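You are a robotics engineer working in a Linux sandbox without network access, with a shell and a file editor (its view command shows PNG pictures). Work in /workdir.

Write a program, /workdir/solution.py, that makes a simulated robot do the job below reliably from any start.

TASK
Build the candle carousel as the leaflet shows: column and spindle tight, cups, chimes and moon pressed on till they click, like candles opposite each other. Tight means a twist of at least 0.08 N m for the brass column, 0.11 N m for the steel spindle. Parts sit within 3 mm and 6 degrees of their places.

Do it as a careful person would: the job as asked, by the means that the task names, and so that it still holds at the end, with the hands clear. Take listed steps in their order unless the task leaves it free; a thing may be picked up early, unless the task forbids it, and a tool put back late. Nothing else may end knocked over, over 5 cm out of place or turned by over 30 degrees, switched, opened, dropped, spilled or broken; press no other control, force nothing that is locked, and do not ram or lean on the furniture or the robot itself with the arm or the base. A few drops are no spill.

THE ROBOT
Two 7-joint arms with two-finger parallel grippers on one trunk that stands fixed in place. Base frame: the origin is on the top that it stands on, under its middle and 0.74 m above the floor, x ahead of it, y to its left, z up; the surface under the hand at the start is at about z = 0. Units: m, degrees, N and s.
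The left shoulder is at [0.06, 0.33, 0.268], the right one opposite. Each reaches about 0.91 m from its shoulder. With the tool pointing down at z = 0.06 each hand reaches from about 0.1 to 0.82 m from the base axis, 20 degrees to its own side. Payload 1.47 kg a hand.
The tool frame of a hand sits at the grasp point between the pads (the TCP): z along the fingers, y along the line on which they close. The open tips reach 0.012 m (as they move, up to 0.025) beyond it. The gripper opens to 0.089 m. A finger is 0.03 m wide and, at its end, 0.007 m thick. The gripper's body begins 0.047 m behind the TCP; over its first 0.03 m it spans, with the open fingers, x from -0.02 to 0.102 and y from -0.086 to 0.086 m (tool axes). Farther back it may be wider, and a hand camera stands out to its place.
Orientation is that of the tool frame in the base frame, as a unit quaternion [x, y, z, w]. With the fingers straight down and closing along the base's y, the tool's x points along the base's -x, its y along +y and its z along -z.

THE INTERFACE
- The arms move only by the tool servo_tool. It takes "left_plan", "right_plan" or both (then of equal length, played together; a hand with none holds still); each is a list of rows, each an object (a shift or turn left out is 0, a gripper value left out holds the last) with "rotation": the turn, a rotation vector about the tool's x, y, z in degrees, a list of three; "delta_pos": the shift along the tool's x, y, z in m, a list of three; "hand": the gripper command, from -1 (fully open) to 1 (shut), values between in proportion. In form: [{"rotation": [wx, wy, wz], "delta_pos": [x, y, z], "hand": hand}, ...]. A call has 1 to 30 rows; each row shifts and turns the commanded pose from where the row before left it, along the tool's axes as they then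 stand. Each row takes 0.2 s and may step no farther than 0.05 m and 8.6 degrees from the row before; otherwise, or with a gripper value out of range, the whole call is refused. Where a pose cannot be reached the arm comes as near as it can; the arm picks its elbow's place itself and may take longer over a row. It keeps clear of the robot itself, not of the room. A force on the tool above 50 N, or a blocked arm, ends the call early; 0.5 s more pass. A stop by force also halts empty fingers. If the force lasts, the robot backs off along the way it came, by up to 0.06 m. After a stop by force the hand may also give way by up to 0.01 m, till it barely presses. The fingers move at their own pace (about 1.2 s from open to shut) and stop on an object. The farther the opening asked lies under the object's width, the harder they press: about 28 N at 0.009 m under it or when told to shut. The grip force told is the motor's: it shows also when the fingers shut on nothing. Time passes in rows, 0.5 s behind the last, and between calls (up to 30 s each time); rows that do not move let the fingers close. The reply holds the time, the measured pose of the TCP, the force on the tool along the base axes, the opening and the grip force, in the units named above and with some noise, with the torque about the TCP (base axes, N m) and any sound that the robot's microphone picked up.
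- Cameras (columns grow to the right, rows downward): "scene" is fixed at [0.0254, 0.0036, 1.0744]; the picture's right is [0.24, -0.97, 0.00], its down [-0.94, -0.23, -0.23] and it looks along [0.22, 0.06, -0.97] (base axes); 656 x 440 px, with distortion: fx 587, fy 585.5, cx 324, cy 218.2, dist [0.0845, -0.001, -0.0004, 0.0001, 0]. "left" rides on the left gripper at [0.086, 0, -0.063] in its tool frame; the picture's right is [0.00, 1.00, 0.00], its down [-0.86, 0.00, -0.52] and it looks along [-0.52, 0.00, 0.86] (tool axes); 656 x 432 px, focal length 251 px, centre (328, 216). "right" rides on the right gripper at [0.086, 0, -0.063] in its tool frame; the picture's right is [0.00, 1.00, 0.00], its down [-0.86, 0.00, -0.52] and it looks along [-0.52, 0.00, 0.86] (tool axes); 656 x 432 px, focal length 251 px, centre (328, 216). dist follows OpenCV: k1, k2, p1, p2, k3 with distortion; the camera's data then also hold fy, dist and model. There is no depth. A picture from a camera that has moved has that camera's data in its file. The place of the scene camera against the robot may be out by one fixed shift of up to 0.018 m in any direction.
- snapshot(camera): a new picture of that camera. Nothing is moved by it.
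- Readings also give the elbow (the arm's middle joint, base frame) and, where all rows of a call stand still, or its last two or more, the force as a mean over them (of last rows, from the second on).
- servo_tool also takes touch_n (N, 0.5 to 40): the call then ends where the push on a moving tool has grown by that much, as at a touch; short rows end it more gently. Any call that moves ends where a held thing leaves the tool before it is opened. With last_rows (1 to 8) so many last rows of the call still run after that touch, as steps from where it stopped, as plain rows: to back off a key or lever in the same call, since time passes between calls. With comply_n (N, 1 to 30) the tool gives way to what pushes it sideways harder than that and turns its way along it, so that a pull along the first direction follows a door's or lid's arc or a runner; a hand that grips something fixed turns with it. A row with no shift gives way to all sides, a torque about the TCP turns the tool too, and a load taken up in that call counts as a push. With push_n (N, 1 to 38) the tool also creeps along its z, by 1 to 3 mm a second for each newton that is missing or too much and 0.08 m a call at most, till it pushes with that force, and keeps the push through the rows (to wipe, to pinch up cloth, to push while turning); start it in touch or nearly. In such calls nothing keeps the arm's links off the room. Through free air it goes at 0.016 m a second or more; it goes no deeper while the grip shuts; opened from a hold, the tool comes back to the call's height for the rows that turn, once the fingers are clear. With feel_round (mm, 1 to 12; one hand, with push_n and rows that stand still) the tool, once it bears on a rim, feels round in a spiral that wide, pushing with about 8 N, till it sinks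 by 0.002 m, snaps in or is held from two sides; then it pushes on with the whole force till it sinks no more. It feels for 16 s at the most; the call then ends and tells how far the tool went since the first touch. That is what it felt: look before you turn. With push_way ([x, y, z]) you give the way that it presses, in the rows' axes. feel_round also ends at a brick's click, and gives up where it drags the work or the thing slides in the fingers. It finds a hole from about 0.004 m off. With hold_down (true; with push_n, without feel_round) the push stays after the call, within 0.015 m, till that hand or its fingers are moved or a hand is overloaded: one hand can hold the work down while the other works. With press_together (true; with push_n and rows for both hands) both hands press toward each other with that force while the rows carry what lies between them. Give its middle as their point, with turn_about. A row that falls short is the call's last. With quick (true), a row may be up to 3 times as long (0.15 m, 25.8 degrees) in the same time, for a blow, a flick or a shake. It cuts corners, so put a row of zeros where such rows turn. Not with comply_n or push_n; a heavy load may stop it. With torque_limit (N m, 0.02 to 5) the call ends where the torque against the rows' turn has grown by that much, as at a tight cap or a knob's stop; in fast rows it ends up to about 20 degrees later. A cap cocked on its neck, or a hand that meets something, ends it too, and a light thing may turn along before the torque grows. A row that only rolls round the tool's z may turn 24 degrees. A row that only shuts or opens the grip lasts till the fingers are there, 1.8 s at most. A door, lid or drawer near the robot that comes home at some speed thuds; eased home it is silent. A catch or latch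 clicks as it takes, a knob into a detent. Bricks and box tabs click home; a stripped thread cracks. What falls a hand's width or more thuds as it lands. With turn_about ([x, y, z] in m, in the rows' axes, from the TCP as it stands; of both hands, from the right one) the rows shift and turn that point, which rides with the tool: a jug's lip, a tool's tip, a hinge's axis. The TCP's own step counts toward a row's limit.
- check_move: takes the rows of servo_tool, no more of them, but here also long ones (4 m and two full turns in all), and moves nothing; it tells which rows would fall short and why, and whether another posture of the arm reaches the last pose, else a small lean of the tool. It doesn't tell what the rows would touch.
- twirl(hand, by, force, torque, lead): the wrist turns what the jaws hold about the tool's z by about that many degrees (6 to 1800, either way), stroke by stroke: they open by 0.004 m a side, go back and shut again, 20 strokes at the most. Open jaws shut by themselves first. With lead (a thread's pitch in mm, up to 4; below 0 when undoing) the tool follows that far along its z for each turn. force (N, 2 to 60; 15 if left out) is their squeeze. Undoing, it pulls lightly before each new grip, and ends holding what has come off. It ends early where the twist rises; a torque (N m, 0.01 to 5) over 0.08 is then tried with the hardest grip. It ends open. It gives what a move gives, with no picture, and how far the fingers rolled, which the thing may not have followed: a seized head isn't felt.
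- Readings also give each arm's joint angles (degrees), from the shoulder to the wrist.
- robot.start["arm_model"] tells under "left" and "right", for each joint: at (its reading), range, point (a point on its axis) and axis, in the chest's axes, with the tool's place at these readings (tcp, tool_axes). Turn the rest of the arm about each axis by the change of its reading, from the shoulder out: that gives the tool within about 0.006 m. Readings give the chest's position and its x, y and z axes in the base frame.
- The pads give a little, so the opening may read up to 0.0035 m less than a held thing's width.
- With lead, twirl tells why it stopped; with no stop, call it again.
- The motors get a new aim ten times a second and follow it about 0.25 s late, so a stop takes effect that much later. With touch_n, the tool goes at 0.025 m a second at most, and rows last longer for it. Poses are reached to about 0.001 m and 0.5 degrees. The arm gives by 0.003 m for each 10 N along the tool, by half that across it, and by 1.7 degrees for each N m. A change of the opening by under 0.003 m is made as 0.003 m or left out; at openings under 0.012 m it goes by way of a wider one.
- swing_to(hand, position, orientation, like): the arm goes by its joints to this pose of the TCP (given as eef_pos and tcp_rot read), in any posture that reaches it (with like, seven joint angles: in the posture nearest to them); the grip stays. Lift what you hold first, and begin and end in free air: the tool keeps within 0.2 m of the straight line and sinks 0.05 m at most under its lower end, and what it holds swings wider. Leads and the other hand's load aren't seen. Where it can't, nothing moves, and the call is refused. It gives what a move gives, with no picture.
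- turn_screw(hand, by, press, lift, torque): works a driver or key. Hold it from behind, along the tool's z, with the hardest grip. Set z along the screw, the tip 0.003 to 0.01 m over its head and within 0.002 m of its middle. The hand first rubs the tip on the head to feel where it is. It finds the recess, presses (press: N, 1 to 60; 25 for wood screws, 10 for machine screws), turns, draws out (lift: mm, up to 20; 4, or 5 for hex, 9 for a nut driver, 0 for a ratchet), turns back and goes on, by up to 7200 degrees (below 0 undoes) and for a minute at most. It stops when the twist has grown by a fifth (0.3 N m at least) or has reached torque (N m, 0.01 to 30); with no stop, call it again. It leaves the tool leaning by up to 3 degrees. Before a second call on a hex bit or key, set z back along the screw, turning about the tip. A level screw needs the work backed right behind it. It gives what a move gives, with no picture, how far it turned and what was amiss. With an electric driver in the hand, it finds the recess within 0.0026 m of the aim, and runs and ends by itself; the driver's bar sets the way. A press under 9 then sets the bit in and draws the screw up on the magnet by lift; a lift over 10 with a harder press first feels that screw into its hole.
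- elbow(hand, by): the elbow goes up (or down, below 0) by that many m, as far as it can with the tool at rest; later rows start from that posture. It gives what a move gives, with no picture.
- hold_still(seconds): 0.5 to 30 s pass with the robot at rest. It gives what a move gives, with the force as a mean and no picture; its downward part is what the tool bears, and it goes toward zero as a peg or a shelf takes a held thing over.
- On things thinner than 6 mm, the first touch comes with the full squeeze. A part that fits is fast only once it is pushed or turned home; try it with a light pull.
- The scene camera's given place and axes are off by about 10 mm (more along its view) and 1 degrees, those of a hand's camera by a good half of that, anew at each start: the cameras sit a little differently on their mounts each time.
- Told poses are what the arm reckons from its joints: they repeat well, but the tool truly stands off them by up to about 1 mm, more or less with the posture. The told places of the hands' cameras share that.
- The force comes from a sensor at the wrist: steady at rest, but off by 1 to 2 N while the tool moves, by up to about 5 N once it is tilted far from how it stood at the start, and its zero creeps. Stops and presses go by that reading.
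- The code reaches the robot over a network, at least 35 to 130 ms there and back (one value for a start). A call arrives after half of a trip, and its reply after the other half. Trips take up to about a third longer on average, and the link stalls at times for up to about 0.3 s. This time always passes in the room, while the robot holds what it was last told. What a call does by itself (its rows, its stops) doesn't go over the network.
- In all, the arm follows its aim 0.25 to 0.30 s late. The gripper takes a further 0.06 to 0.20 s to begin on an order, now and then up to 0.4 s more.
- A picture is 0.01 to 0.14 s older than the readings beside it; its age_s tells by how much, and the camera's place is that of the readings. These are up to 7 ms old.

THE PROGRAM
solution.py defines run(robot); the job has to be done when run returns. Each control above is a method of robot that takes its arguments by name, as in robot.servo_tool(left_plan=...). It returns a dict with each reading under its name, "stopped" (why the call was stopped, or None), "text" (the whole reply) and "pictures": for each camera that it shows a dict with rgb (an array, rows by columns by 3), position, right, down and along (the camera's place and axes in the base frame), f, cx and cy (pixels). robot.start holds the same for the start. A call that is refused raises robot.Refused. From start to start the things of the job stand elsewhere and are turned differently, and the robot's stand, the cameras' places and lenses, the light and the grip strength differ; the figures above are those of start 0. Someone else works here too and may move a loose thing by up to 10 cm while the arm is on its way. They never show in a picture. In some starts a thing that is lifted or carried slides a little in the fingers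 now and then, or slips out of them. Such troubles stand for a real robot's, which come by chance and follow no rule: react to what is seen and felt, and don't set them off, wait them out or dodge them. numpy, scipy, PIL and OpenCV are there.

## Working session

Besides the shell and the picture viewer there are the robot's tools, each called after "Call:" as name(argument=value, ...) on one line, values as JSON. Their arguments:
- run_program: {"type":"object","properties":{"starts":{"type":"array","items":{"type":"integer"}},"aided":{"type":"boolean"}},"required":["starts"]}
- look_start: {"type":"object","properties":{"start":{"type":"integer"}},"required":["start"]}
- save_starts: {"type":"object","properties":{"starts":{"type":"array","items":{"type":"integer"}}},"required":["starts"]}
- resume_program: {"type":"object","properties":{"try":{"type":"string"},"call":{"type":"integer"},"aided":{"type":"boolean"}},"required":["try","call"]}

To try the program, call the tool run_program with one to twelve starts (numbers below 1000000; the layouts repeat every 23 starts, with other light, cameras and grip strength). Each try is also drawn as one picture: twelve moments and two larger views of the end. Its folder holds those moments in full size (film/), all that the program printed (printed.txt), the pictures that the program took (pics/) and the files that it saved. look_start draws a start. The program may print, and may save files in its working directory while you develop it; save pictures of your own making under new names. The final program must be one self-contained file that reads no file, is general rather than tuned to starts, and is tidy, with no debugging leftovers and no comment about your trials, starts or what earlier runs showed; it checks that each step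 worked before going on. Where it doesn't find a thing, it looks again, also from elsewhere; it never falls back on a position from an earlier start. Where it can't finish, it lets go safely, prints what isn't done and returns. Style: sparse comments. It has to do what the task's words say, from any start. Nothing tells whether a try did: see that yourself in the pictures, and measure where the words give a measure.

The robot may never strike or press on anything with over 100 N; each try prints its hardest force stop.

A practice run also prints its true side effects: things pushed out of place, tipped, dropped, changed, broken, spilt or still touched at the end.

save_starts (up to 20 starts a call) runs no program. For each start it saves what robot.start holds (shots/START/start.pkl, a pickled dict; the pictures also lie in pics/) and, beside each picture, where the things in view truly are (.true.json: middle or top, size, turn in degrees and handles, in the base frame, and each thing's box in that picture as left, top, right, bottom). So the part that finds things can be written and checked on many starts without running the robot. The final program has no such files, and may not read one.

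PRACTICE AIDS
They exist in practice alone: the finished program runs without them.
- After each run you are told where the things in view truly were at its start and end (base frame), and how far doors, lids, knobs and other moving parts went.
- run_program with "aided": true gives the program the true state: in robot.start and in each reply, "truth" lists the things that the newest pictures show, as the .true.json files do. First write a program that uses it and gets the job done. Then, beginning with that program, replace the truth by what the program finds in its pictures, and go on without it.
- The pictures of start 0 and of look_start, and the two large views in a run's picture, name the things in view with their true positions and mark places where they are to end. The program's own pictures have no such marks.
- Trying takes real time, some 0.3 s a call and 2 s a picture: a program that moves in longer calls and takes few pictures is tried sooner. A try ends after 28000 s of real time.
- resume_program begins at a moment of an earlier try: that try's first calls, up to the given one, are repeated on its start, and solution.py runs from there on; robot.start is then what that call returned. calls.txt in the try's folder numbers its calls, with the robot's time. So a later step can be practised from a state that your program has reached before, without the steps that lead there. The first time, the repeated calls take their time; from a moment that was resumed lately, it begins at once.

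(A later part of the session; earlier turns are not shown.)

```bash
cd /workdir; grep -c '> drag' runs/030_start*/log.txt | tr '\n' ' '; echo; sed -n '/^#979 t1556 PRINT/,/> place/p' runs/030_start3/log.txt | grep -v 'swing\|snap' | cut -c1-200 | head -40; grep -h -A12 '> set_down' runs/030_start*/log.txt runs/029_start*/log.txt | grep -c TOUCH; cat dev/src/h_find.py | sed -n 1,166p
```

```text
runs/030_start0/log.txt:0 runs/030_start1/log.txt:20 runs/030_start13/log.txt:0 runs/030_start14/log.txt:0 runs/030_start17/log.txt:0 runs/030_start18/log.txt:0 runs/030_start19/log.txt:0 runs/030_start20/log.txt:0 runs/030_start21/log.txt:0 runs/030_start3/log.txt:3 runs/030_start4/log.txt:0 runs/030_start5/log.txt:0 
#979 t1556 PRINT Trouble: the right hand fell short of its aim.
#979 t1556 > recover
#980 t1558   . servo r [ 186.2 -300.3  100.2] F [ 0.  -0.9 -0.3] Mz -0.02 o 0.0 
#982 t1562 > search
#982 t1562 < search [] 
#982 t1562 > fetch vane
#982 t1562 > inspect vane
#988 t1574 < inspect 2 views m0.63 -> [195.9 -309.8 2.8] y-149.8 t88.7 m0.60 moved [-0.0 0.3 0.1 | 1.1 -0.3 -0.1] TRUE d[-0.2 -0.  -0.7] y-139.0 t90 
#990 t1579 > drag right vane
#991 t1584   . servo r [ 519.8 -359.8  419.8] F [ 0.  -0.8 -0.6] Mz -0.01 o 0.0 
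#993 t1589   . servo r [ 182.6 -317.    45.5] F [ 0.1 -0.6 -1.2] Mz -0.04 o 0.0 
#994 t1591   . servo r [ 183.6 -316.3   36.9] F [ 0.1 -0.6  0.3] Mz -0.05 o 0.0  !! stopped in row 8 (right hand): TOUCH; 
#995 t1594   . servo r [ 183.5 -366.    36.6] F [0.2 0.4 2.4] Mz -0.04 o 0.0 
#996 t1596   . servo r [ 182.3 -366.1  103.7] F [-0.6 -1.  -0.6] Mz -0.07 o 0.0 
#996 t1596 < fetch None cpu 5.0
#996 t1596 > fetch vane
#996 t1596 > inspect vane
#1002 t1606   . servo r [ 205.1 -362.   101. ] F [-0.7 -0.7 -1.4] Mz -0.03 o 0.0 
#1003 t1606 < inspect 2 views m0.60 -> [195.2 -360.0 3.6] y-149.3 t89.4 m0.63 moved [0.8 -0.7 -0.2 | -0.7 0.1 0.8] TRUE d[ 0.1 -0.3 -0.3] y-139.0 t90 
#1004 t1607   . servo r [ 205.2 -362.2  104.4] F [-1.1 -0.8 -1.5] Mz -0.03 o 0.0 
#1005 t1611 > pick right vane
#1006 t1614   . servo r [ 520.1 -359.6  419.4] F [-0.  -1.1 -0.3] Mz -0.01 o 22.9 
#1008 t1619   . servo r [ 192.  -369.8   61.2] F [-0.3 -0.8 -0.8] Mz -0.03 o 22.9 
#1009 t1619 > approach right vane
#1010 t1620   . servo r [ 192.6 -371.    54.8] F [-0.1 -1.  -0.5] Mz -0.04 o 22.9 
#1011 t1621   . servo r [ 189.4 -373.5   30.4] F [-0.2 -1.  -0.9] Mz -0.02 o 22.9 
#1012 t1623   . servo r [ 189.4 -373.6   30.4] F [-0.1 -1.  -0.8] Mz -0.02 o 14.5 
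#1012 t1623 > lift right
#1013 t1626   . servo r [ 188.8 -373.5   47. ] F [-0.3 -1.  -1. ] Mz -0.03 o 14.5 
#1014 t1627   . servo r [ 188.5 -373.8  108.7] F [ 0.  -0.7 -1.1] Mz -0.03 o 14.5 
#1014 t1627 < pick grasp [8.  0.  6.5] w13.0 fam None lean 11 
#1014 t1627 > set_down right
#1019 t1637   . servo r [ 338.7 -191.4   55.6] F [-0.1 -0.9 -0.8] Mz -0.02 o 14.5 
#1020 t1639   . servo r [ 339.3 -190.6   48.8] F [-0.8 -0.6  0.4] Mz -0.04 o 14.5  !! stopped in row 6 (right hand): TOUCH; 
#1021 t1640   . servo r [ 338.4 -190.7   48.7] F [-0.3 -1.  -0.5] Mz -0.03 o 21.5 
#1022 t1641   . servo r [ 339.3 -191.1  108.7] F [-0.2 -1.  -0.7] Mz -0.04 o 21.5 
#1022 t1641 < fetch None cpu 2.4
#1022 t1641 > fetch vane
#1022 t1641 > inspect vane
#1026 t1646 < inspect 2 views m0.63 -> [345.1 -176.7 21.1] y-149.0 t89.4 m0.50 moved [0.2 -0.3 -0.3 | 0.5 -0.3 0.6] TRUE d[ 0.  -0.1 -0.9] y-139.0 t90 cpu 1.5
48


# ---------------------------------------------------------------- finding things

# Weights on log red, green and blue by which each material stands out from wood.
TINTS = {"brass": (-2.8, 5.6, -2.8), "copper": (3.3, -4.3, 1), "purple": (2, -4, 2), "black": (-2, -1, 2),
         "pale": (-5.5, -2.2, 5.5), "dull": (0, 0, -3.5), "pine": (-4, 6, 0), "paper": (-2.5, 0.5, 2.5)}


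class Search:
    """Looks for things of one material in several views."""

    def __init__(self, views, material, screens=()):
        self.views, self.rng, self.images = views, np.random.default_rng(0), []
        weights = np.float32([TINTS[material], TINTS["pale"], (1, 1, 1)])
        for view in views:
            light = np.log(cv2.GaussianBlur(view.rgb, (0, 0), 0.5) + 8)
            image = cv2.transform(light, weights)
            if material in ("pale", "dull"):
                image[..., 0] -= 4 * np.maximum(0, light @ np.float32(TINTS["purple"]) - 0.7)
            image[view.covered(screens)] = np.nan
            self.images.append(image)

    def near(self, point, most=5):
        """The same search in the closest views that show the point."""
        ball = point + 0.015 * SIGHTS[None, ::20]
        shown = [i for i in range(len(self.views)) if np.isfinite(self.tint(i, ball)).mean() > 0.4]
        shown = sorted(shown, key=lambda i: norm(self.views[i].eye() - point))[:most]
        search = copy.copy(self)
        search.views, search.images = [self.views[i] for i in shown], [self.images[i] for i in shown]
        return search

    def sample(self, i, uv):
        uv = uv.astype(np.float32)
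        return cv2.remap(self.images[i], uv[..., 0], uv[..., 1], cv2.INTER_LINEAR, borderValue=(np.nan,) * 3)

    def tint(self, i, points):
        return self.sample(i, self.views[i].project(points))[..., 0]

    def score(self, shape, poses, width):
        """How well the shape's outline parts the material from its surroundings in each of the poses."""
        points, normals, lengths = shape.silhouettes
        pairs = np.concatenate([points - width * normals, points + width * normals], 1).astype(np.float32)
        total = np.zeros(len(poses))
        for i, view in enumerate(self.views):
            T = (inv(view.camera()) @ poses).astype(np.float32)
            middle = T[:, :3, :3] @ shape.middle + T[:, :3, 3]
            sight = ((-middle[:, None] @ T[:, :3, :3])[:, 0] @ SIGHTS.T).argmax(1)
            uv = view.pixels(pairs[sight] @ T[:, :3, :3].transpose(0, 2, 1) + T[:, None, :3, 3]).astype(np.float32)
            step = np.subtract(*np.split(self.sample(i, uv), 2, 1))
            contrast = np.clip(step[..., 0], -0.3, 1)
            if shape.radius < 0.06:
                # Metal also shows glints and dark reflections.
                other = np.minimum(1, np.maximum(step[..., 1], np.abs(step[..., 2])))
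                contrast += np.maximum(0, np.where(contrast > -0.3, 0.7 * other - contrast, 0))
                inner, outer = np.split(uv, 2, 1)
                x, y = np.moveaxis(outer - inner, 2, 0)
                streak = view.sample((inner + outer) / 2, view.streaks)
                streak = (streak[..., 0] * (x * x - y * y) + streak[..., 1] * 2 * x * y) / (x * x + y * y + 1e-6)
                contrast = np.maximum(contrast, streak)
            total += np.nan_to_num(contrast - 0.3).mean(1) * lengths[sight] * np.minimum(1, 0.3 / norm(middle))
        return total

    def climb(self, shape, poses, sigma, width, lines, rounds=7):
        """The best of the poses that are unlike each other, each improved by random steps of sigma that shrink."""
        poses, kept = poses[np.argsort(-self.score(shape, poses, width))[:40 * lines]], []
        size = min(shape.radius, 0.06)
        marks = np.c_[poses[:, :3, :3] @ shape.middle + poses[:, :3, 3], size * poses[:, :3, 2],
                      size * poses[:, :3, 0] * shape.turned]
        for i in range(len(poses)):
            if len(kept) < lines and (not kept or norm(marks[kept] - marks[i]).min() > 0.4 * size):
                kept.append(i)
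        poses = poses[kept]
        for scale in np.geomspace(1, 0.25, rounds):
            step = self.rng.normal(size=(len(poses), 36, 6)) * sigma * scale * self.rng.random((len(poses), 36, 1))
            step[:, 0] = 0
            tries = jogged(np.repeat(poses, 36, 0), shape.middle, step.reshape(-1, 6))
            scores = self.score(shape, tries, width * scale ** 0.7).reshape(-1, 36)
            poses, best = tries[36 * np.arange(len(poses)) + scores.argmax(1)], scores.max(1)
        return poses[np.argsort(-best)], np.sort(best)[::-1]

    def standing(self, shape, xs, ys, yaws=(0,)):
        """Likely poses of a large thing that stands on the table."""
        grid = np.array(list(itertools.product(np.arange(*xs, 0.014), np.arange(*ys, 0.014), yaws)))
        poses = np.tile(np.eye(4), (len(grid), 1, 1))
        poses[:, :3, :3], poses[:, :2, 3] = Rotation.from_euler("z", grid[:, 2:], degrees=True).as_matrix(), grid[:, :2]
        return self.climb(shape, poses, spread((10, 10, 0), (0, 0, 3)), 0.012, lines=6)[0]

    def seeds(self, floor, xs, ys):
        """Places in the area where the views agree that the material shows, the clearest first."""
        grid = np.stack(np.meshgrid(np.arange(*xs, 0.005), np.arange(*ys, 0.005), [0.0]), -1)[:, :, 0]
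        grid[..., 2] = floor(grid)
        heights = np.array([0.005, 0.014, 0.03, 0.055])
        points = np.vstack([grid + height * EZ for height in heights]).astype(np.float32)
        total, count = np.zeros(points.shape[:2]), np.zeros(points.shape[:2])
        for view, image in zip(self.views, self.images):
            tint = image[..., 0]
            if np.isnan(tint[::8, ::8]).all():
                continue
            usual = np.nanmedian(tint[::8, ::8])
            small = np.clip(np.nan_to_num(tint[2::4, 2::4] - usual) * 30 + 128, 0, 255).astype(np.uint8)
            usual = usual + (cv2.resize(cv2.medianBlur(small, 25).astype(np.float32), tint.shape[::-1]) - 128) / 30
            local = apply(inv(view.camera()), points)
            uv = view.pixels(local).astype(np.float32)
            shown = cv2.remap(np.clip(tint - usual, 0.1, 0.8), uv[..., 0], uv[..., 1], cv2.INTER_LINEAR, borderValue=np.nan)
            weight = ~np.isnan(shown) * np.minimum(1, 0.35 / norm(local)) ** 2
            total += np.nan_to_num(np.log(10 * shown)) * weight
            count += weight
        levels = np.array([cv2.GaussianBlur(level ** 3, (0, 0), 1.0) for level in np.split(total / (count + 0.7), 4)])
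        clear = levels.max(0)
        peaks = (clear == cv2.dilate(clear, np.ones((7, 7), np.uint8))) & (clear > 0.25)
        return (grid[peaks] + heights[levels.argmax(0)[peaks], None] * EZ)[np.argsort(-clear[peaks])]

    def lying(self, kind, seed, floor, effort):
        """Likely shapes and poses of a part at the seed: upright, in a hole, in its other rests, and leaning."""
        whole, level, found = shape_of(kind), KINDS[kind][2], []
        downs, share = whole.rests
        ways = [(whole, True, 0, 1), (whole, False, 0, 2), (whole, False, 0.4, 1)]
        if level and floor(seed) > 0.016:
            ways.append((shape_of(kind, level), True, 0, 1))
        for shape, upright, scatter, keep in ways:
            n = (600 if shape.turned else 200) * effort ** 2 // (1 + upright)
            down = unit(downs[self.rng.choice(len(downs), n, p=share) * (not upright)] + scatter * self.rng.normal(size=(n, 3)))
            tilts = Rotation.from_rotvec(unit(np.cross(down, -EZ) + (1e-9, 0, 0)) * np.radians(angle(down, -EZ))[:, None])
            poses = np.tile(np.eye(4), (n, 1, 1))
            poses[:, :3, :3] = (Rotation.from_euler("z", self.rng.uniform(0, 7, (n, 1))) * tilts).as_matrix()
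            inner = (shape.middle + shape.skin[self.rng.integers(len(shape.skin), size=n)]) / 2
            poses[:, :3, 3] = seed + 0.004 * self.rng.normal(size=(n, 3)) - (poses[:, :3, :3] @ inner[:, :, None])[..., 0]
            poses[:, 2, 3] -= hovering(shape, poses, floor)
            sigma = spread((6, 6, 5), 20) if scatter else spread((6, 6, 0), (0, 0, 20) if upright else (6, 6, 20))
            poses, scores = self.climb(shape, poses, sigma, 0.004, 3 * effort * keep)
            found += [(score, shape, T) for score, T in zip(scores[:keep], poses)]
        return [(shape, T) for score, shape, T in found if score > max(0, 0.65 * max(f[0] for f in found))]

    def spun(self, shape, T):
        """Likely poses that come of T by a good turn about one of the shape's own axes."""
        axes = T[:3, :3].T[self.rng.integers(3 if shape.turned else 2, size=400)]
        step = np.c_[0.003 * self.rng.normal(size=(400, 3)), axes * self.rng.uniform(0.5, 5.8, (400, 1))]
        poses = jogged(np.tile(T, (400, 1, 1)), shape.skin.mean(0), step)
        return self.climb(shape, poses, spread(4, 20), 0.003, 8)[0][:3]

    def parted(self, body, others):
        """The share of the body's outline along which the material ends."""
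        shares = []
        for i, view in enumerate(self.views):
            index, trust = view.contour(body, others, 140)
            if (trust == 1).sum() > 5:
                local, _, normal = view.lines(body, index[trust == 1])
                across = np.c_[normal, np.zeros(len(normal))] * 0.002
                inside, outside = self.sample(i, view.pixels(np.stack([local - across, local + across])))[..., 0]
                shares += list(np.clip((inside - outside) / 0.4, 0, 1)[np.isfinite(inside - outside)])
        return np.sum(shares) / (len(shares) + 10)


def jogged(poses, pivot, steps):
    """Each pose shifted, and turned about its point pivot, along the base's axes."""
    out = poses.copy()
    out[:, :3, :3] = Rotation.from_rotvec(steps[:, 3:]).as_matrix() @ poses[:, :3, :3]
    out[:, :3, 3] += steps[:, :3] + (poses[:, :3, :3] - out[:, :3, :3]) @ pivot
    return out


def hovering(shape, poses, floor):
    """How high the shape is above what lies under it."""
    corners = shape.skin[::1 + len(shape.skin) // 80] @ poses[:, :3, :3].transpose(0, 2, 1) + poses[:, None, :3, 3]
    return (corners[..., 2] - floor(corners)).min(1)
```

```bash
cd /workdir && wc -l dev/src/*.py && cat dev/src/l_cell.py
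```

```text
   125 dev/src/a_geo.py
   164 dev/src/b_shape.py
   104 dev/src/c_parts.py
   110 dev/src/d_kin.py
   222 dev/src/e_fit.py
   165 dev/src/f_space.py
   254 dev/src/g_hand.py
   166 dev/src/h_find.py
   220 dev/src/i_scene.py
   116 dev/src/j_grasp.py
   134 dev/src/k_plan.py
   602 dev/src/l_cell.py
  2382 total


# ---------------------------------------------------------------- the job

# Where each hand looks to survey its side of the table: x, the distance to its side, and the heading toward the middle.
SURVEY = [(0.32, 0.04, 20), (0.3, 0.04, 110), (0.33, 0.24, 80), (0.3, 0.27, 0), (0.45, 0.27, 0), (0.4, 0.25, -60),
          (0.24, 0.2, 170), (0.11, 0.16, 160), (0.15, 0.44, 170)]
FIRM = 0.165  # N m, safely over the twist that either thread needs
PECKS = np.vstack([circle(0.55 * MM, 0, n=5)[[0, 2, 4, 1, 3]], circle(MM, 0, n=7)[[1, 4, 0, 3, 6, 2, 5]]])


class Cell(Scene):
    def __init__(self, robot):
        super().__init__()
        self.robot, self.clicked, self.failures, self.rng = robot, False, 0, np.random.default_rng(0)
        self.last_seen, self.flaws = None, []
        self.hands = {name: Hand(self, name, robot.start["arm_model"][name]) for name in HANDS}
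        for hand in self.hands.values():
            hand.read(robot.start)

    def call(self, name, **arguments):
        reply = getattr(self.robot, name)(**arguments)
        self.clicked |= any(sound in str(reply.get("heard")) for sound in ("snap", "click"))
        if "left_eef_pos" in reply:
            for hand in self.hands.values():
                hand.read(reply)
        for hand in self.hands.values():
            if hand.held and (hand.opening < hand.grasp.width / 2 or "left the tool" in str(reply["stopped"])):
                part, hand.held, hand.aim = hand.held, None, hand.T
                self.parts.remove(part)
                self.last_seen = part.middle() * (1, 1, 0)
                raise Trouble(f"the {part.kind} slipped out of the fingers")
        return reply

    def luck(self):
        """After failures, choices are varied."""
        return self.rng.random() * min(self.failures, 3) * 0.4

    def nearest(self, point):
        return sorted(self.hands.values(), key=lambda hand: norm(hand.arm.shoulder - point))

    # ------------------------------------------------------------ looking

    def look(self, hand, points, distance, heading=None, leans=(0, 20), unlike=(), subjects=()):
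        if heading is None:
            heading = yaw_of(hand.T @ inv(DOWN)) + 100 * self.luck()
        options = viewpoints(hand, np.atleast_2d(points), distance, heading, leans, unlike, subjects)
        for number, (T, way) in enumerate(itertools.islice(options, 7)):
            if hand.travel(way, 12 if number < 5 else 60):
                if apart(T, hand.T)[0] > 0.003:
                    hand.line(T)
                return hand.snap()
        return None

    def look_round(self, points, distance, count, subjects=(), leans=(0, 20, 40)):
        """Views of the points from several sides."""
        middle, views = np.atleast_2d(points).mean(0), []
        for hand in self.nearest(middle):
            if hand.held or len(views) == count:
                continue
            hand.other.park(middle)
            while len(views) < count:
                view = self.look(hand, points, distance, None, leans, [v.eye() for v in views], subjects)
                if not view:
                    break
                views.append(view)
        return views

    def scan(self, hand, looks, distance, turned=0):
        hand.other.park()
        hand.jaws(WIDE)
        for x, aside, heading in looks:
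            if aside * hand.side < self.wall.T[1, 3]:
                if view := self.look(hand, (x, aside * hand.side, 0.02), distance, turned - heading * hand.side, (0,)):
                    yield view

    def survey(self):
        left, right = self.hands.values()
        views = [hand.snap() for hand in (left, right)]
        for hand, view in zip((left, right), views):
            hand.calibrate(view)
        self.locate_wall(views)
        for turned in (0, 40, -40):
            views = list(self.scan(right, SURVEY, 0.27, turned))
            for view in self.scan(left, SURVEY, 0.27, turned):
                views.append(view)
                self.locate_wall(views[-4:])
            if self.locate_fixtures(views):
                self.locate_wall(views)
                return self.search(views)
        raise Trouble("the base and the boards weren't found")

    def inspect(self, part):
        """Measures a loose part anew from close by, or forgets it if it isn't there; gives it and the views."""
        views = self.look_round(part.skin(24), 0.12 + part.shape.radius, 2, [part])
        self.parts.remove(part)
        self.last_seen = part.middle()
        searches = [self.searching(views, material) for material in KINDS[part.kind][0].split()]
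        best = max((self.judge(search, part.kind, part.shape, part.T) for search in searches), key=merit_of)
        for number, search in enumerate(searches * 3):
            if views and (best.merit < 0.55 or number == 0 and (best.merit < 0.7 or tilt_of(best.T) > 8)):
                best = self.match(search, [part.kind], part.middle(), best)
        if best.merit < 0.45 or self.taken(best.skin()):
            return None, views
        self.parts.append(best)
        return best, views

    def search(self, views=(), kind=None):
        """Looks for missing parts in the views and round the last place; for the kind also all over, ever closer."""
        def more_views():
            yield views
            if self.last_seen is not None:
                yield self.look_round(self.last_seen * (1, 1, 0) + 0.03 * EZ, 0.26, 4)
            first = self.last_seen if self.last_seen is not None else -EY
            for distance, looks in ((0.24, [(x, y, 50 + heading) for x, y, heading in SURVEY]),
                                    (0.19, [(x, y, heading) for y in (0.08, 0.24, 0.4) for x in (0.1, 0.27, 0.44)
                                            for heading in (0, 120)])):
                for hand in self.nearest(first):
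                    if kind and not self.loose(kind):
                        yield list(self.scan(hand, looks, distance, 100 * self.luck()))

        batches = more_views()
        while self.missing() and (batch := next(batches, None)) is not None:
            known = list(self.parts)
            if batch:
                self.identify(batch)
            for part in [part for part in self.parts if part not in known and part.merit < 0.68]:
                self.inspect(part)
        self.last_seen = None

    def check_carousel(self, views):
        """Measures the carousel anew, and looks for it if it isn't where it was."""
        base, before = self.base, self.base.T
        base.T = upright(before[:3, 3] * (1, 1, 0), yaw_of(before))
        fit([(view, base) for view in views], {base: doubt((2, 2, 0.02), (0.03, 0.03, 0.7))}, self.solids(), (4, 3, 2, 1.5))
        merit, weight = rating(views, base, self.solids())
        if merit < 0.45 and weight > 0.2:
            base.T = before
            return False
        self.settle()
        return True

    def find_carousel(self):
        """Looks for the carousel round its last place, of which the hands keep well clear meanwhile."""
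        before, ratings = self.base.T, {}
        self.clutter = [Body(Solid([rod(190, 0, self.top() / MM, n=12)], 30), before)]
        try:
            views = self.look_round(self.base.middle(), 0.33 + self.top() / 2, 3, self.parts)
        finally:
            self.clutter = []
        if self.check_carousel(views):
            return
        found = self.locate_base(views).T
        for yaw in sorted(range(0, 360, 90), key=lambda yaw: apart(found @ turn(EZ, yaw), before)[1]):
            self.base.T = found @ turn(EZ, yaw)
            self.settle()
            ratings[yaw] = sum(rating(views, part, self.solids(), 2)[0] for part in self.carousel()) - 0.05 * len(ratings)
        self.base.T = found @ turn(EZ, max(ratings, key=ratings.get))
        if not self.check_carousel(views):
            self.base.T = before
            self.settle()
            raise Trouble("the carousel wasn't found")

    def host_doubt(self, host):
        if host.kind == "hub":
            return doubt((0.8, 0.8, 0.6), (2.5, 2.5, 6), shift(*HUB_PIVOT))
        return host.doubt((0.9, 0.9, 0.6), 0.2, 2 if host.kind == "bar" else 0.4)

    def face(self, part, views):
        """Finds how the hub or the bar is turned, which may be far from how it was; vanes tell the hub's sockets apart."""
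        riders = [rider for rider in self.parts if rider.host is part]
        others, widest = self.solids(part, *riders), 12 if part.kind == "bar" else 36

        def carried(yaw):
            return [Part(rider.kind, part.T @ turn(EZ, yaw) @ rider.seat) for rider in riders]

        def outline(yaw):
            turned = Body(part.shape, part.T @ turn(EZ, yaw))
            return np.mean([view.likeness(turned, others + carried(yaw)) for view in views]) - abs(yaw) / 1400

        def evidence(yaw):
            vanes = carried(yaw)
            fit([(view, vane) for view in views for vane in vanes], {vane: doubt(0.5, 1.5) for vane in vanes},
                [*others, part], (4, 2.5, 1.5), 140)
            merits, weights = np.transpose([rating(views, vane, [*others, part, *vanes]) for vane in vanes])
            return (merits - 0.42) @ np.minimum(1, weights) - 0.3 * bool(yaw) / (1 + self.failures)

        part.T = part.T @ turn(EZ, max(range(-widest, widest + 1, 4), key=outline))
        self.see_host(part, views)
        if part.kind == "hub" and riders:
            part.T = part.T @ turn(EZ, max(range(0, 360, 72), key=evidence))
            self.keep_turn(part)
        for rider in riders:
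            rider.T = part.T @ rider.seat

    def follow_slide(self, hand, views):
        """Takes over where the held part is seen, if views from two sides show that it has slid between the pads."""
        part, pads = hand.held, frame(hand.grasp.T[:3, :3], hand.grasp.centre)
        others = self.solids(part)

        def refined(T):
            seen = Part(part.kind, T)
            fit([(view, seen) for view in views], {seen: hand.grasp.doubt(1.5, 2.5), **view_doubts(views[1:], 1.2)}, others)
            seen.merit = min(rating([view], seen, others)[0] for view in views) / 2 + rating(views, seen, others)[0] / 2
            return seen

        if len(views) < 2 or (still := refined(part.T)).merit > 0.68:
            return
        slides = itertools.product(np.arange(-9, 10, 3) * MM, np.arange(-6, 13, 3) * MM, range(-30, 31, 6))
        tries = [part.T @ pads @ shift(x, 0, z) @ turn(EY, a) @ inv(pads) for x, z, a in slides]
        tries.sort(key=lambda T: -rating(views, Body(part.shape, T), others, 2.5)[0])
        best = max(map(refined, tries[:6]), key=merit_of)
        if best.merit > max(0.45, still.merit + 0.1):
            part.T, hand.grip = best.T, inv(hand.tool) @ best.T

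    def measure(self, hand, views, host, earlier):
        """Measures how the part sits in the hand, and where its host is, in the frame of the first view."""
        part = hand.held
        doubts = {part: hand.grasp.doubt(1.5, 3 if part.shape.turned else 1.3), host: self.host_doubt(host),
                  **view_doubts(views[1:], 1.5), **view_doubts(earlier, 0.3)}
        fit([(view, part) for view in views] + [(view, host) for view in (*views, *earlier)], doubts, self.solids())
        hand.grip = inv(hand.tool) @ part.T
        self.keep_turn(host)
        return rating(views, part, self.solids())[0]

    def see_host(self, host, views):
        fit([(view, host) for view in views], {host: self.host_doubt(host), **view_doubts(views[1:], 1.2)}, self.solids())
        self.keep_turn(host)

    # ------------------------------------------------------------ fetching

    def choose(self, kind):
        """A loose part of the kind, freshly seen."""
        for _ in range(4):
            if not self.loose(kind):
                self.search((), kind)
            if not self.loose(kind):
                break
            part, views = self.inspect(min(self.loose(kind), key=lambda p: abs(p.T[1, 3]) - (15 < tilt_of(p.T) < 45) + self.luck()))
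            if part:
                return part, views
            self.search(views)
        self.misses.clear()
        raise Trouble(f"no {kind} was found")

    def approach(self, hand, part, grasp, run):
        """Goes the last stretch to the grasp, feeling its way, and closes."""
        goal = part.T @ grasp.T
        hand.line(goal @ shift(0, 0, -min(run, 0.025)), step=0.015)
        hand.backing = run
        if hand.line(goal, step=0.005, touch_n=6):
            if apart(goal, hand.tool)[0] > 0.003:
                raise Trouble(f"the fingers met something on their way to the {part.kind}")
            hand.move(-0.0006 * goal[:3, 2])
        hand.close_on(part, grasp)

    def pick(self, hand, part, views, grasp, way, run):
        hand.withdraw()
        hand.jaws(grasp.wide)
        hand.follow(way)
        hand.line(part.T @ grasp.T @ shift(0, 0, -run))
        view, before = hand.snap(), part.middle()
        fit([(v, part) for v in (view, *views)], {part: part.doubt(1.5, 2, 3), **view_doubts(views, 0.6)},
            self.solids(), (4, 3, 2, 1.5))
        merit, weight = rating([view], part, self.solids())
        if norm(part.middle() - before) > 0.004 or merit < 0.35 and weight > 0.3:
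            raise Trouble(f"the {part.kind} isn't where it was")
        pivot = None if part.shape is shape_of(part.kind) else apply(part.T, (0, 0, 0.012 - part.T[2, 3]))
        self.approach(hand, part, grasp, run)
        if Space(hand).sweep([moved(hand.T, 0.004 * EZ), moved(hand.T, 0.15 * EZ)], hand.opening) > 0:
            hand.backing = 0.0
        hand.lift(0.003 if hand.backing and pivot is None else 0.017, pivot)
        hand.withdraw()

    def hand_over(self, giver):
        taker, part = giver.other, giver.held
        taker.park()
        plan = cheapest(meetings(giver, part, giver.grasp, giver.grip, fitting_costs(taker, part)), 3)
        if not plan:
            raise Trouble(f"the {part.kind} can't be handed over")
        _, hold, tool, way = plan
        giver.follow(way)
        giver.line(tool)
        views = [giver.snap()]
        goal = part.T @ hold.T
        taker.jaws(hold.wide)
        taker.follow(Space(taker).way([goal @ shift(0, 0, -0.05), goal], hold.wide, margin=0.001))
        seen = Part(part.kind, part.T)
        for run in (0.05, 0.022):
            taker.line(seen.T @ hold.T @ shift(0, 0, -run))
            taker.backing = 0.05 - run
            views.append(taker.snap())
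            if len(views) == 2:
                self.follow_slide(giver, views)
                seen.T = part.T
            fit([(view, seen) for view in views], {seen: seen.doubt(1.5, 2, 2), **view_doubts(views[:1], 1.2)},
                self.solids(part), (5, 4, 3, 2, 1.5))
        if rating(views, seen, self.solids(part))[0] < 0.35:
            raise Trouble(f"the {part.kind} isn't in the hand as it was")
        self.approach(taker, seen, hold, 0.022)
        giver.let_go()
        giver.backing, taker.backing = 0.05, 0.0
        self.parts[self.parts.index(part)] = seen
        giver.withdraw()
        return taker

    def fetch(self, kind):
        """Brings a part of the kind into a hand that can fit it and gives that hand, or only lays it out better."""
        part, views = self.choose(kind)

        def direct(hand):
            fitting = fitting_costs(hand, part)
            for cost, hold, *rest in picks(hand, part, holds_of(kind), lambda hold: fitting(hold) < np.inf):
                yield cost + fitting(hold), hold, *rest

        def indirect(hand):
            def usable(grasp):
                return grasp.fits(part.shape) and any(takeovers(kind, grasp, inv(grasp.T), fitting))

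            fitting = fitting_costs(hand.other, part)
            for cost, grasp, *rest in itertools.islice(picks(hand, part, pinches_of(part), usable), 6):
                if meeting := next(meetings(hand, part, grasp, inv(grasp.T), fitting), None):
                    yield cost + meeting[0], grasp, *rest

        def anyhow(hand):
            return picks(hand, part, pinches_of(part), lambda grasp: grasp.fits(part.shape))

        def dragging(hand):
            return drags(hand, part)

        hands = [hand for hand in self.nearest(part.middle()) if norm(hand.arm.shoulder - part.middle()) < 0.85]
        for (options, tries), hand in itertools.product(((direct, 6), (indirect, 3), (anyhow, 6), (dragging, 3)), hands):
            hand.other.park(part.middle())
            if plan := cheapest(options(hand), tries):
                if options is dragging:
                    return self.drag(hand, part, *plan[1:])
                self.pick(hand, part, views, *plan[1:])
                return hand if options is direct else self.hand_over(hand) if options is indirect else self.set_down(hand)
        raise Trouble(f"the {kind} lies where it can't be grasped")

    def drag(self, hand, part, tool, by, way):
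        hand.withdraw()
        hand.jaws(0)
        hand.follow(way)
        hand.line(moved(tool, 0.008 * EZ), step=0.02, rest=2)
        lowest = apply(tool, hand.gripper().shape.corners)[:, 2].min() - self.floor(part.middle())
        if hand.line(moved(tool, -lowest * EZ), step=0.0015, touch_n=4):
            hand.move(by, step=0.004, push_n=3, push_way=(-tool[2, :3]).tolist())
            part.T, hand.aim = moved(part.T, by), hand.T
        hand.withdraw()

    def set_down(self, hand):
        """Lays what the hand holds on an open spot, upright if it can."""
        space, load, part = Space(hand), hand.load(), hand.held
        level = [aligning(part.T[:3, 2], EZ) @ frame(hand.T[:3, :3]), frame(hand.T[:3, :3]),
                 aligning(hand.T[:3, 2], -EZ) @ frame(hand.T[:3, :3])]
        attitude = next(T for T in level if T[2, 2] < -0.6)
        spots = np.array([(x, y * hand.side, 0) for x in np.arange(0.2, 0.47, 0.02) for y in np.arange(0.04, 0.4, 0.02)])
        spots[:, 2] = self.floor(spots)
        room = np.minimum(self.openness(spots, part), 0.075) - 0.05 * norm(spots - (0.34, 0.18 * hand.side, 0))
        best = [spots[i] for i in np.argsort(-room) if spots[i, 2] != 0.014][:12]
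        for spot, yaw in itertools.product(best, (0, 90, -90, 180)):
            T = turn(EZ, yaw) @ attitude
            lowest = np.vstack([apply(T @ load.T, load.shape.corners), apply(T, hand.gripper().shape.corners)])[:, 2].min()
            T = moved(T, spot + (0.006 - lowest) * EZ - apply(T, load.middle()) * (1, 1, 0))
            if (way := space.way([T], hand.grasp.wide, load)) and hand.travel(way):
                if hand.line(T, step=0.005, rest=2, touch_n=5) and hand.T[2, 3] > T[2, 3] + 0.02:
                    continue
                hand.move(-0.03 * EZ, step=0.002, touch_n=3)
                hand.let_go()
                return hand.withdraw()
        raise Trouble(f"there is no place to lay the {part.kind} down")

    # ------------------------------------------------------------ fitting

    def hover(self, hand, host, seat):
        """The tool's pose in which the part hangs just over its seat."""
        return moved(host.T @ seat @ inv(hand.grip), (JOINTS[hand.held.kind].clear + 6) * MM * EZ)

    def bring(self, hand):
        """Carries the part over a seat, and gives the host, the seat and a view of them from higher up."""
        part = hand.held
        for _ in range(4):
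            hand.other.park()
            plan = cheapest(seatings(hand, part, hand.grasp, hand.grip), 5)
            if not plan:
                raise Trouble(f"the {part.kind} can't be fitted in this grip")
            _, host, seat, way = plan
            hand.follow(way)
            view = hand.snap()
            view.screens.append(Body(part.shape, part.T))
            if not self.check_carousel([view]):
                self.find_carousel()
                continue
            if part.kind != "vane":
                self.see_host(host, [view])
            if alike(way.poses[1], hover := self.hover(hand, host, seat)):
                hand.line(moved(hover, 0.01 * EZ), step=0.025)
                if hand.line(hover, step=0.003, touch_n=5):
                    hand.move(0.006 * EZ)
                return host, seat, view
            self.settle()
        raise Trouble("the carousel doesn't stand still")

    def insert(self, hand, host, seat, offsets):
        """Lowers the part at each of the offsets until it is home, or on its thread; tells whether it is."""
        joint, goal = JOINTS[hand.held.kind], host.T @ seat @ inv(hand.grip)
        up, left = (host.T @ seat)[:3, 2], joint.clear * MM
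        for offset in offsets:
            T = moved(goal, offset)
            hand.line(moved(T, (left + 0.003) * up), step=0.005, rest=2)
            hand.zero, self.clicked = hand.force, False
            if not hand.line(moved(T, -0.004 * up), step=0.0015, touch_n=4):
                break
            left = (hand.tool[:3, 3] - goal[:3, 3]) @ up
            if not joint.torque and (joint.click or MM < left < joint.mouth * MM):
                hand.shove(T, 10)
                left = (hand.tool[:3, 3] - goal[:3, 3]) @ up
            if left < joint.mouth * MM and joint.click:
                hand.shove(T, 40)
                if self.clicked or hand.tug():
                    return True
                raise Trouble(f"the {hand.held.kind} didn't click")
            if self.clicked or left < (joint.mouth if joint.torque else 1.8) * MM:
                return True
            hand.move(0.003 * up, step=0.003)
        hand.line(self.hover(hand, host, seat), step=0.005)
        return False

    def bites(self, hand, axis):
        """Gives the part its first turn without letting go, and tries with a light pull whether its thread holds."""
        def spin(degrees, lead=0.0):
            turns = np.linspace(0, degrees, int(abs(degrees) / 8.4) + 2)[1:]
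            hand.servo([shift(*axis, -lead * a / 360) @ turn(EZ, -a) @ shift(*-axis) @ hand.aim for a in turns])

        hand.other.park()
        hand.move(0.0008 * EZ, rest=2)
        back = hand.free_roll(-1)
        spin(back)
        hand.move(-0.0008 * EZ)
        stroke = hand.free_roll(1)
        spin(stroke, 0.0008)
        if hand.tug():
            return True
        hand.move(0.012 * EZ, step=0.005)
        spin(-stroke - back)
        return False

    def screw(self, hand, part, axis):
        """Turns the part home stroke by stroke, until the wrist feels well over the twist that is asked for."""
        grasp, needed, idle, greatest = hand.grasp, JOINTS[part.kind].torque, [], []
        self.flaws.append(f"the {part.kind} may not be tight")
        hand.line(moved(pointing(yaw_of(hand.T @ inv(DOWN))), (*axis, hand.tool[2, 3])), step=0.004)
        for _ in range(24):
            hand.roll(hand.free_roll(-1), rest=2)
            idle.append(hand.moment[2])
            hand.jaws(0)
            if abs(hand.opening - grasp.width) > 0.003:
                hand.jaws(grasp.wide)
                break
            hand.roll(hand.free_roll(1) - 20, 0.0008, rest=2, torque_limit=0.09)
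            twists = [hand.moment[2] - np.median(idle[-7:])]
            while len(twists) < 14 and max(twists) < FIRM and (len(twists) < 3 or max(twists[-3:]) > 0.045):
                hand.roll(3, rest=2)
                twists.append(hand.moment[2] - np.median(idle[-7:]))
            hand.jaws(grasp.wide)
            idle.append(hand.moment[2])
            if np.median(twists[-3:]) > 0.06:
                greatest.append(max(twists))
                if max(greatest) > FIRM or len(greatest) == 3:
                    break
        if max(greatest, default=0) > needed + 0.025:
            self.flaws.pop()

    def sits(self, part, views):
        """Whether the views show a part in its seat."""
        seen, host = Part(part.kind, part.T), Part(part.host.kind, part.host.T)
        others = self.solids(part, part.host)
        fit([(view, body) for view in views for body in (seen, host)],
            {seen: seen.doubt(2.5, 3, 4), host: self.host_doubt(host), **view_doubts(views[1:], 1.2)}, others, (5, 3, 2, 1.5))
        miss = inv(part.seat) @ inv(host.T) @ seen.T
        merit = rating(views, seen, [*others, host])[0]
        if merit < 0.4 or norm(miss[:3, 3]) > 0.0025 or tilt_of(miss) > 6 or part.kind == "bar" and abs(yaw_of(miss)) > 4:
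            return False
        part.T = part.host.T @ inv(host.T) @ seen.T
        self.keep_turn(part)
        self.settle()
        return True

    def align(self, hand):
        """Tries the part on a seat, watched by the other hand, until it is in; gives the host and the seat."""
        part, watcher, joint, eyes = hand.held, hand.other, JOINTS[hand.held.kind], []
        host, seat, high = self.bring(hand)
        grip = hand.grip
        for offsets in PECKS.reshape(-1, 2, 3):
            planned = self.hover(hand, host, seat)
            mouth = apply(host.T @ seat, lathe((0.006, joint.clear * MM), (0.006, joint.clear * MM + 0.012), n=6))
            unlike = [apply(hand.T, hand.camera[:3, 3]), *eyes[-1:]]
            watched = self.look(watcher, mouth, 0.17, -90 * watcher.side, (40, 25, 55, 70), unlike, [part, host])
            hand.grip = grip = hand.grip if watched else grip
            views = [hand.snap()] + [watched] * bool(watched)
            eyes += [view.eye() for view in views[1:]]
            self.follow_slide(hand, views)
            if watched and host.kind == "hub":
                self.face(host, [watched])
            if self.measure(hand, views, host, [high]) < 0.3:
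                raise Trouble(f"the {part.kind} isn't in the hand as it was")
            if not alike(planned, self.hover(hand, host, seat)):
                self.settle()
                host, seat, high = self.bring(hand)
            elif self.insert(hand, host, seat, [(0, 0, 0), *offsets]) and (not joint.torque or self.bites(hand, (host.T @ seat)[:2, 3])):
                return host, seat
        raise Trouble(f"the {part.kind} didn't go in")

    def place(self, hand):
        part, watcher, screwed = hand.held, hand.other, JOINTS[hand.held.kind].torque
        host, seat = self.align(hand)
        axis = (host.T @ seat)[:2, 3]
        hand.let_go()
        self.attach(part, host, seat)
        if screwed:
            self.screw(hand, part, axis)
        hand.move(0.02 * EZ, step=0.008)
        watched = watcher.snap()
        watcher.park()
        hand.withdraw()
        if not self.sits(part, [hand.snap(), watched]):
            self.recheck(part)

    def recheck(self, part):
        """Takes a closer look at a part that should be in its seat; if it isn't, it counts as loose again."""
        views = self.look_round(part.skin(24), 0.19, 3, [part], (30, 10, 45))
        self.check_carousel(views)
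        for hub in self.fitted("hub"):
            self.face(hub, views)
        if not self.sits(part, views):
            self.detach(part)
            raise Trouble(f"the {part.kind} isn't in its seat")

    def review(self):
        """Looks the whole carousel over."""
        views = self.look_round(self.base.middle() + 0.08 * EZ, 0.32, 3, self.carousel(), (20, 40, 0))
        if not self.check_carousel(views):
            self.find_carousel()
        for kind in ("bar", "hub"):
            self.face(*self.fitted(kind), views)
        if abs((yaw_of(self.fitted("bar")[0].seat) + 45) % 90 - 45) > 5.5:
            self.flaws.append("the bar isn't midway between the cups")
        for part in [part for part in self.parts if part.host]:
            merit, weight = rating(views, part, self.solids(), 2)
            if merit < 0.35 and weight > 0.4:
                self.recheck(part)

    def recover(self):
        for hand in self.hands.values():
            if not hand.held:
                hand.park()
        for hand in self.hands.values():
            if hand.held:
                hand.withdraw()
                self.set_down(hand)
                hand.park()

    def advance(self):
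        """Does the next step; tells whether there was none left."""
        if self.failures:
            self.recover()
        if not self.base:
            self.survey()
        elif self.failures:
            self.search()
        for kind in self.unfitted()[:1]:
            holder = self.fetch(kind) or self.fetch(kind) or self.fetch(kind)
            if not holder:
                raise Trouble(f"the {kind} doesn't come to lie well")
            self.place(holder)
            return False
        self.review()
        return True

    def build(self):
        for _ in range(70):
            try:
                if self.advance():
                    return
                self.failures = 0
            except Trouble as trouble:
                print(f"Trouble: {trouble}.")
                self.failures += 1
                if self.failures > 8:
                    return


def run(robot):
    cell = Cell(robot)
    cell.build()
    try:
        cell.recover()
    except Trouble as trouble:
        cell.flaws.append(f"the hands aren't clear, as {trouble}")
    undone = [f"a {kind} isn't fitted" for kind in cell.unfitted()] + cell.flaws
    print(f"Not done: {'; '.join(undone)}." if undone else "The carousel is built.")
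```

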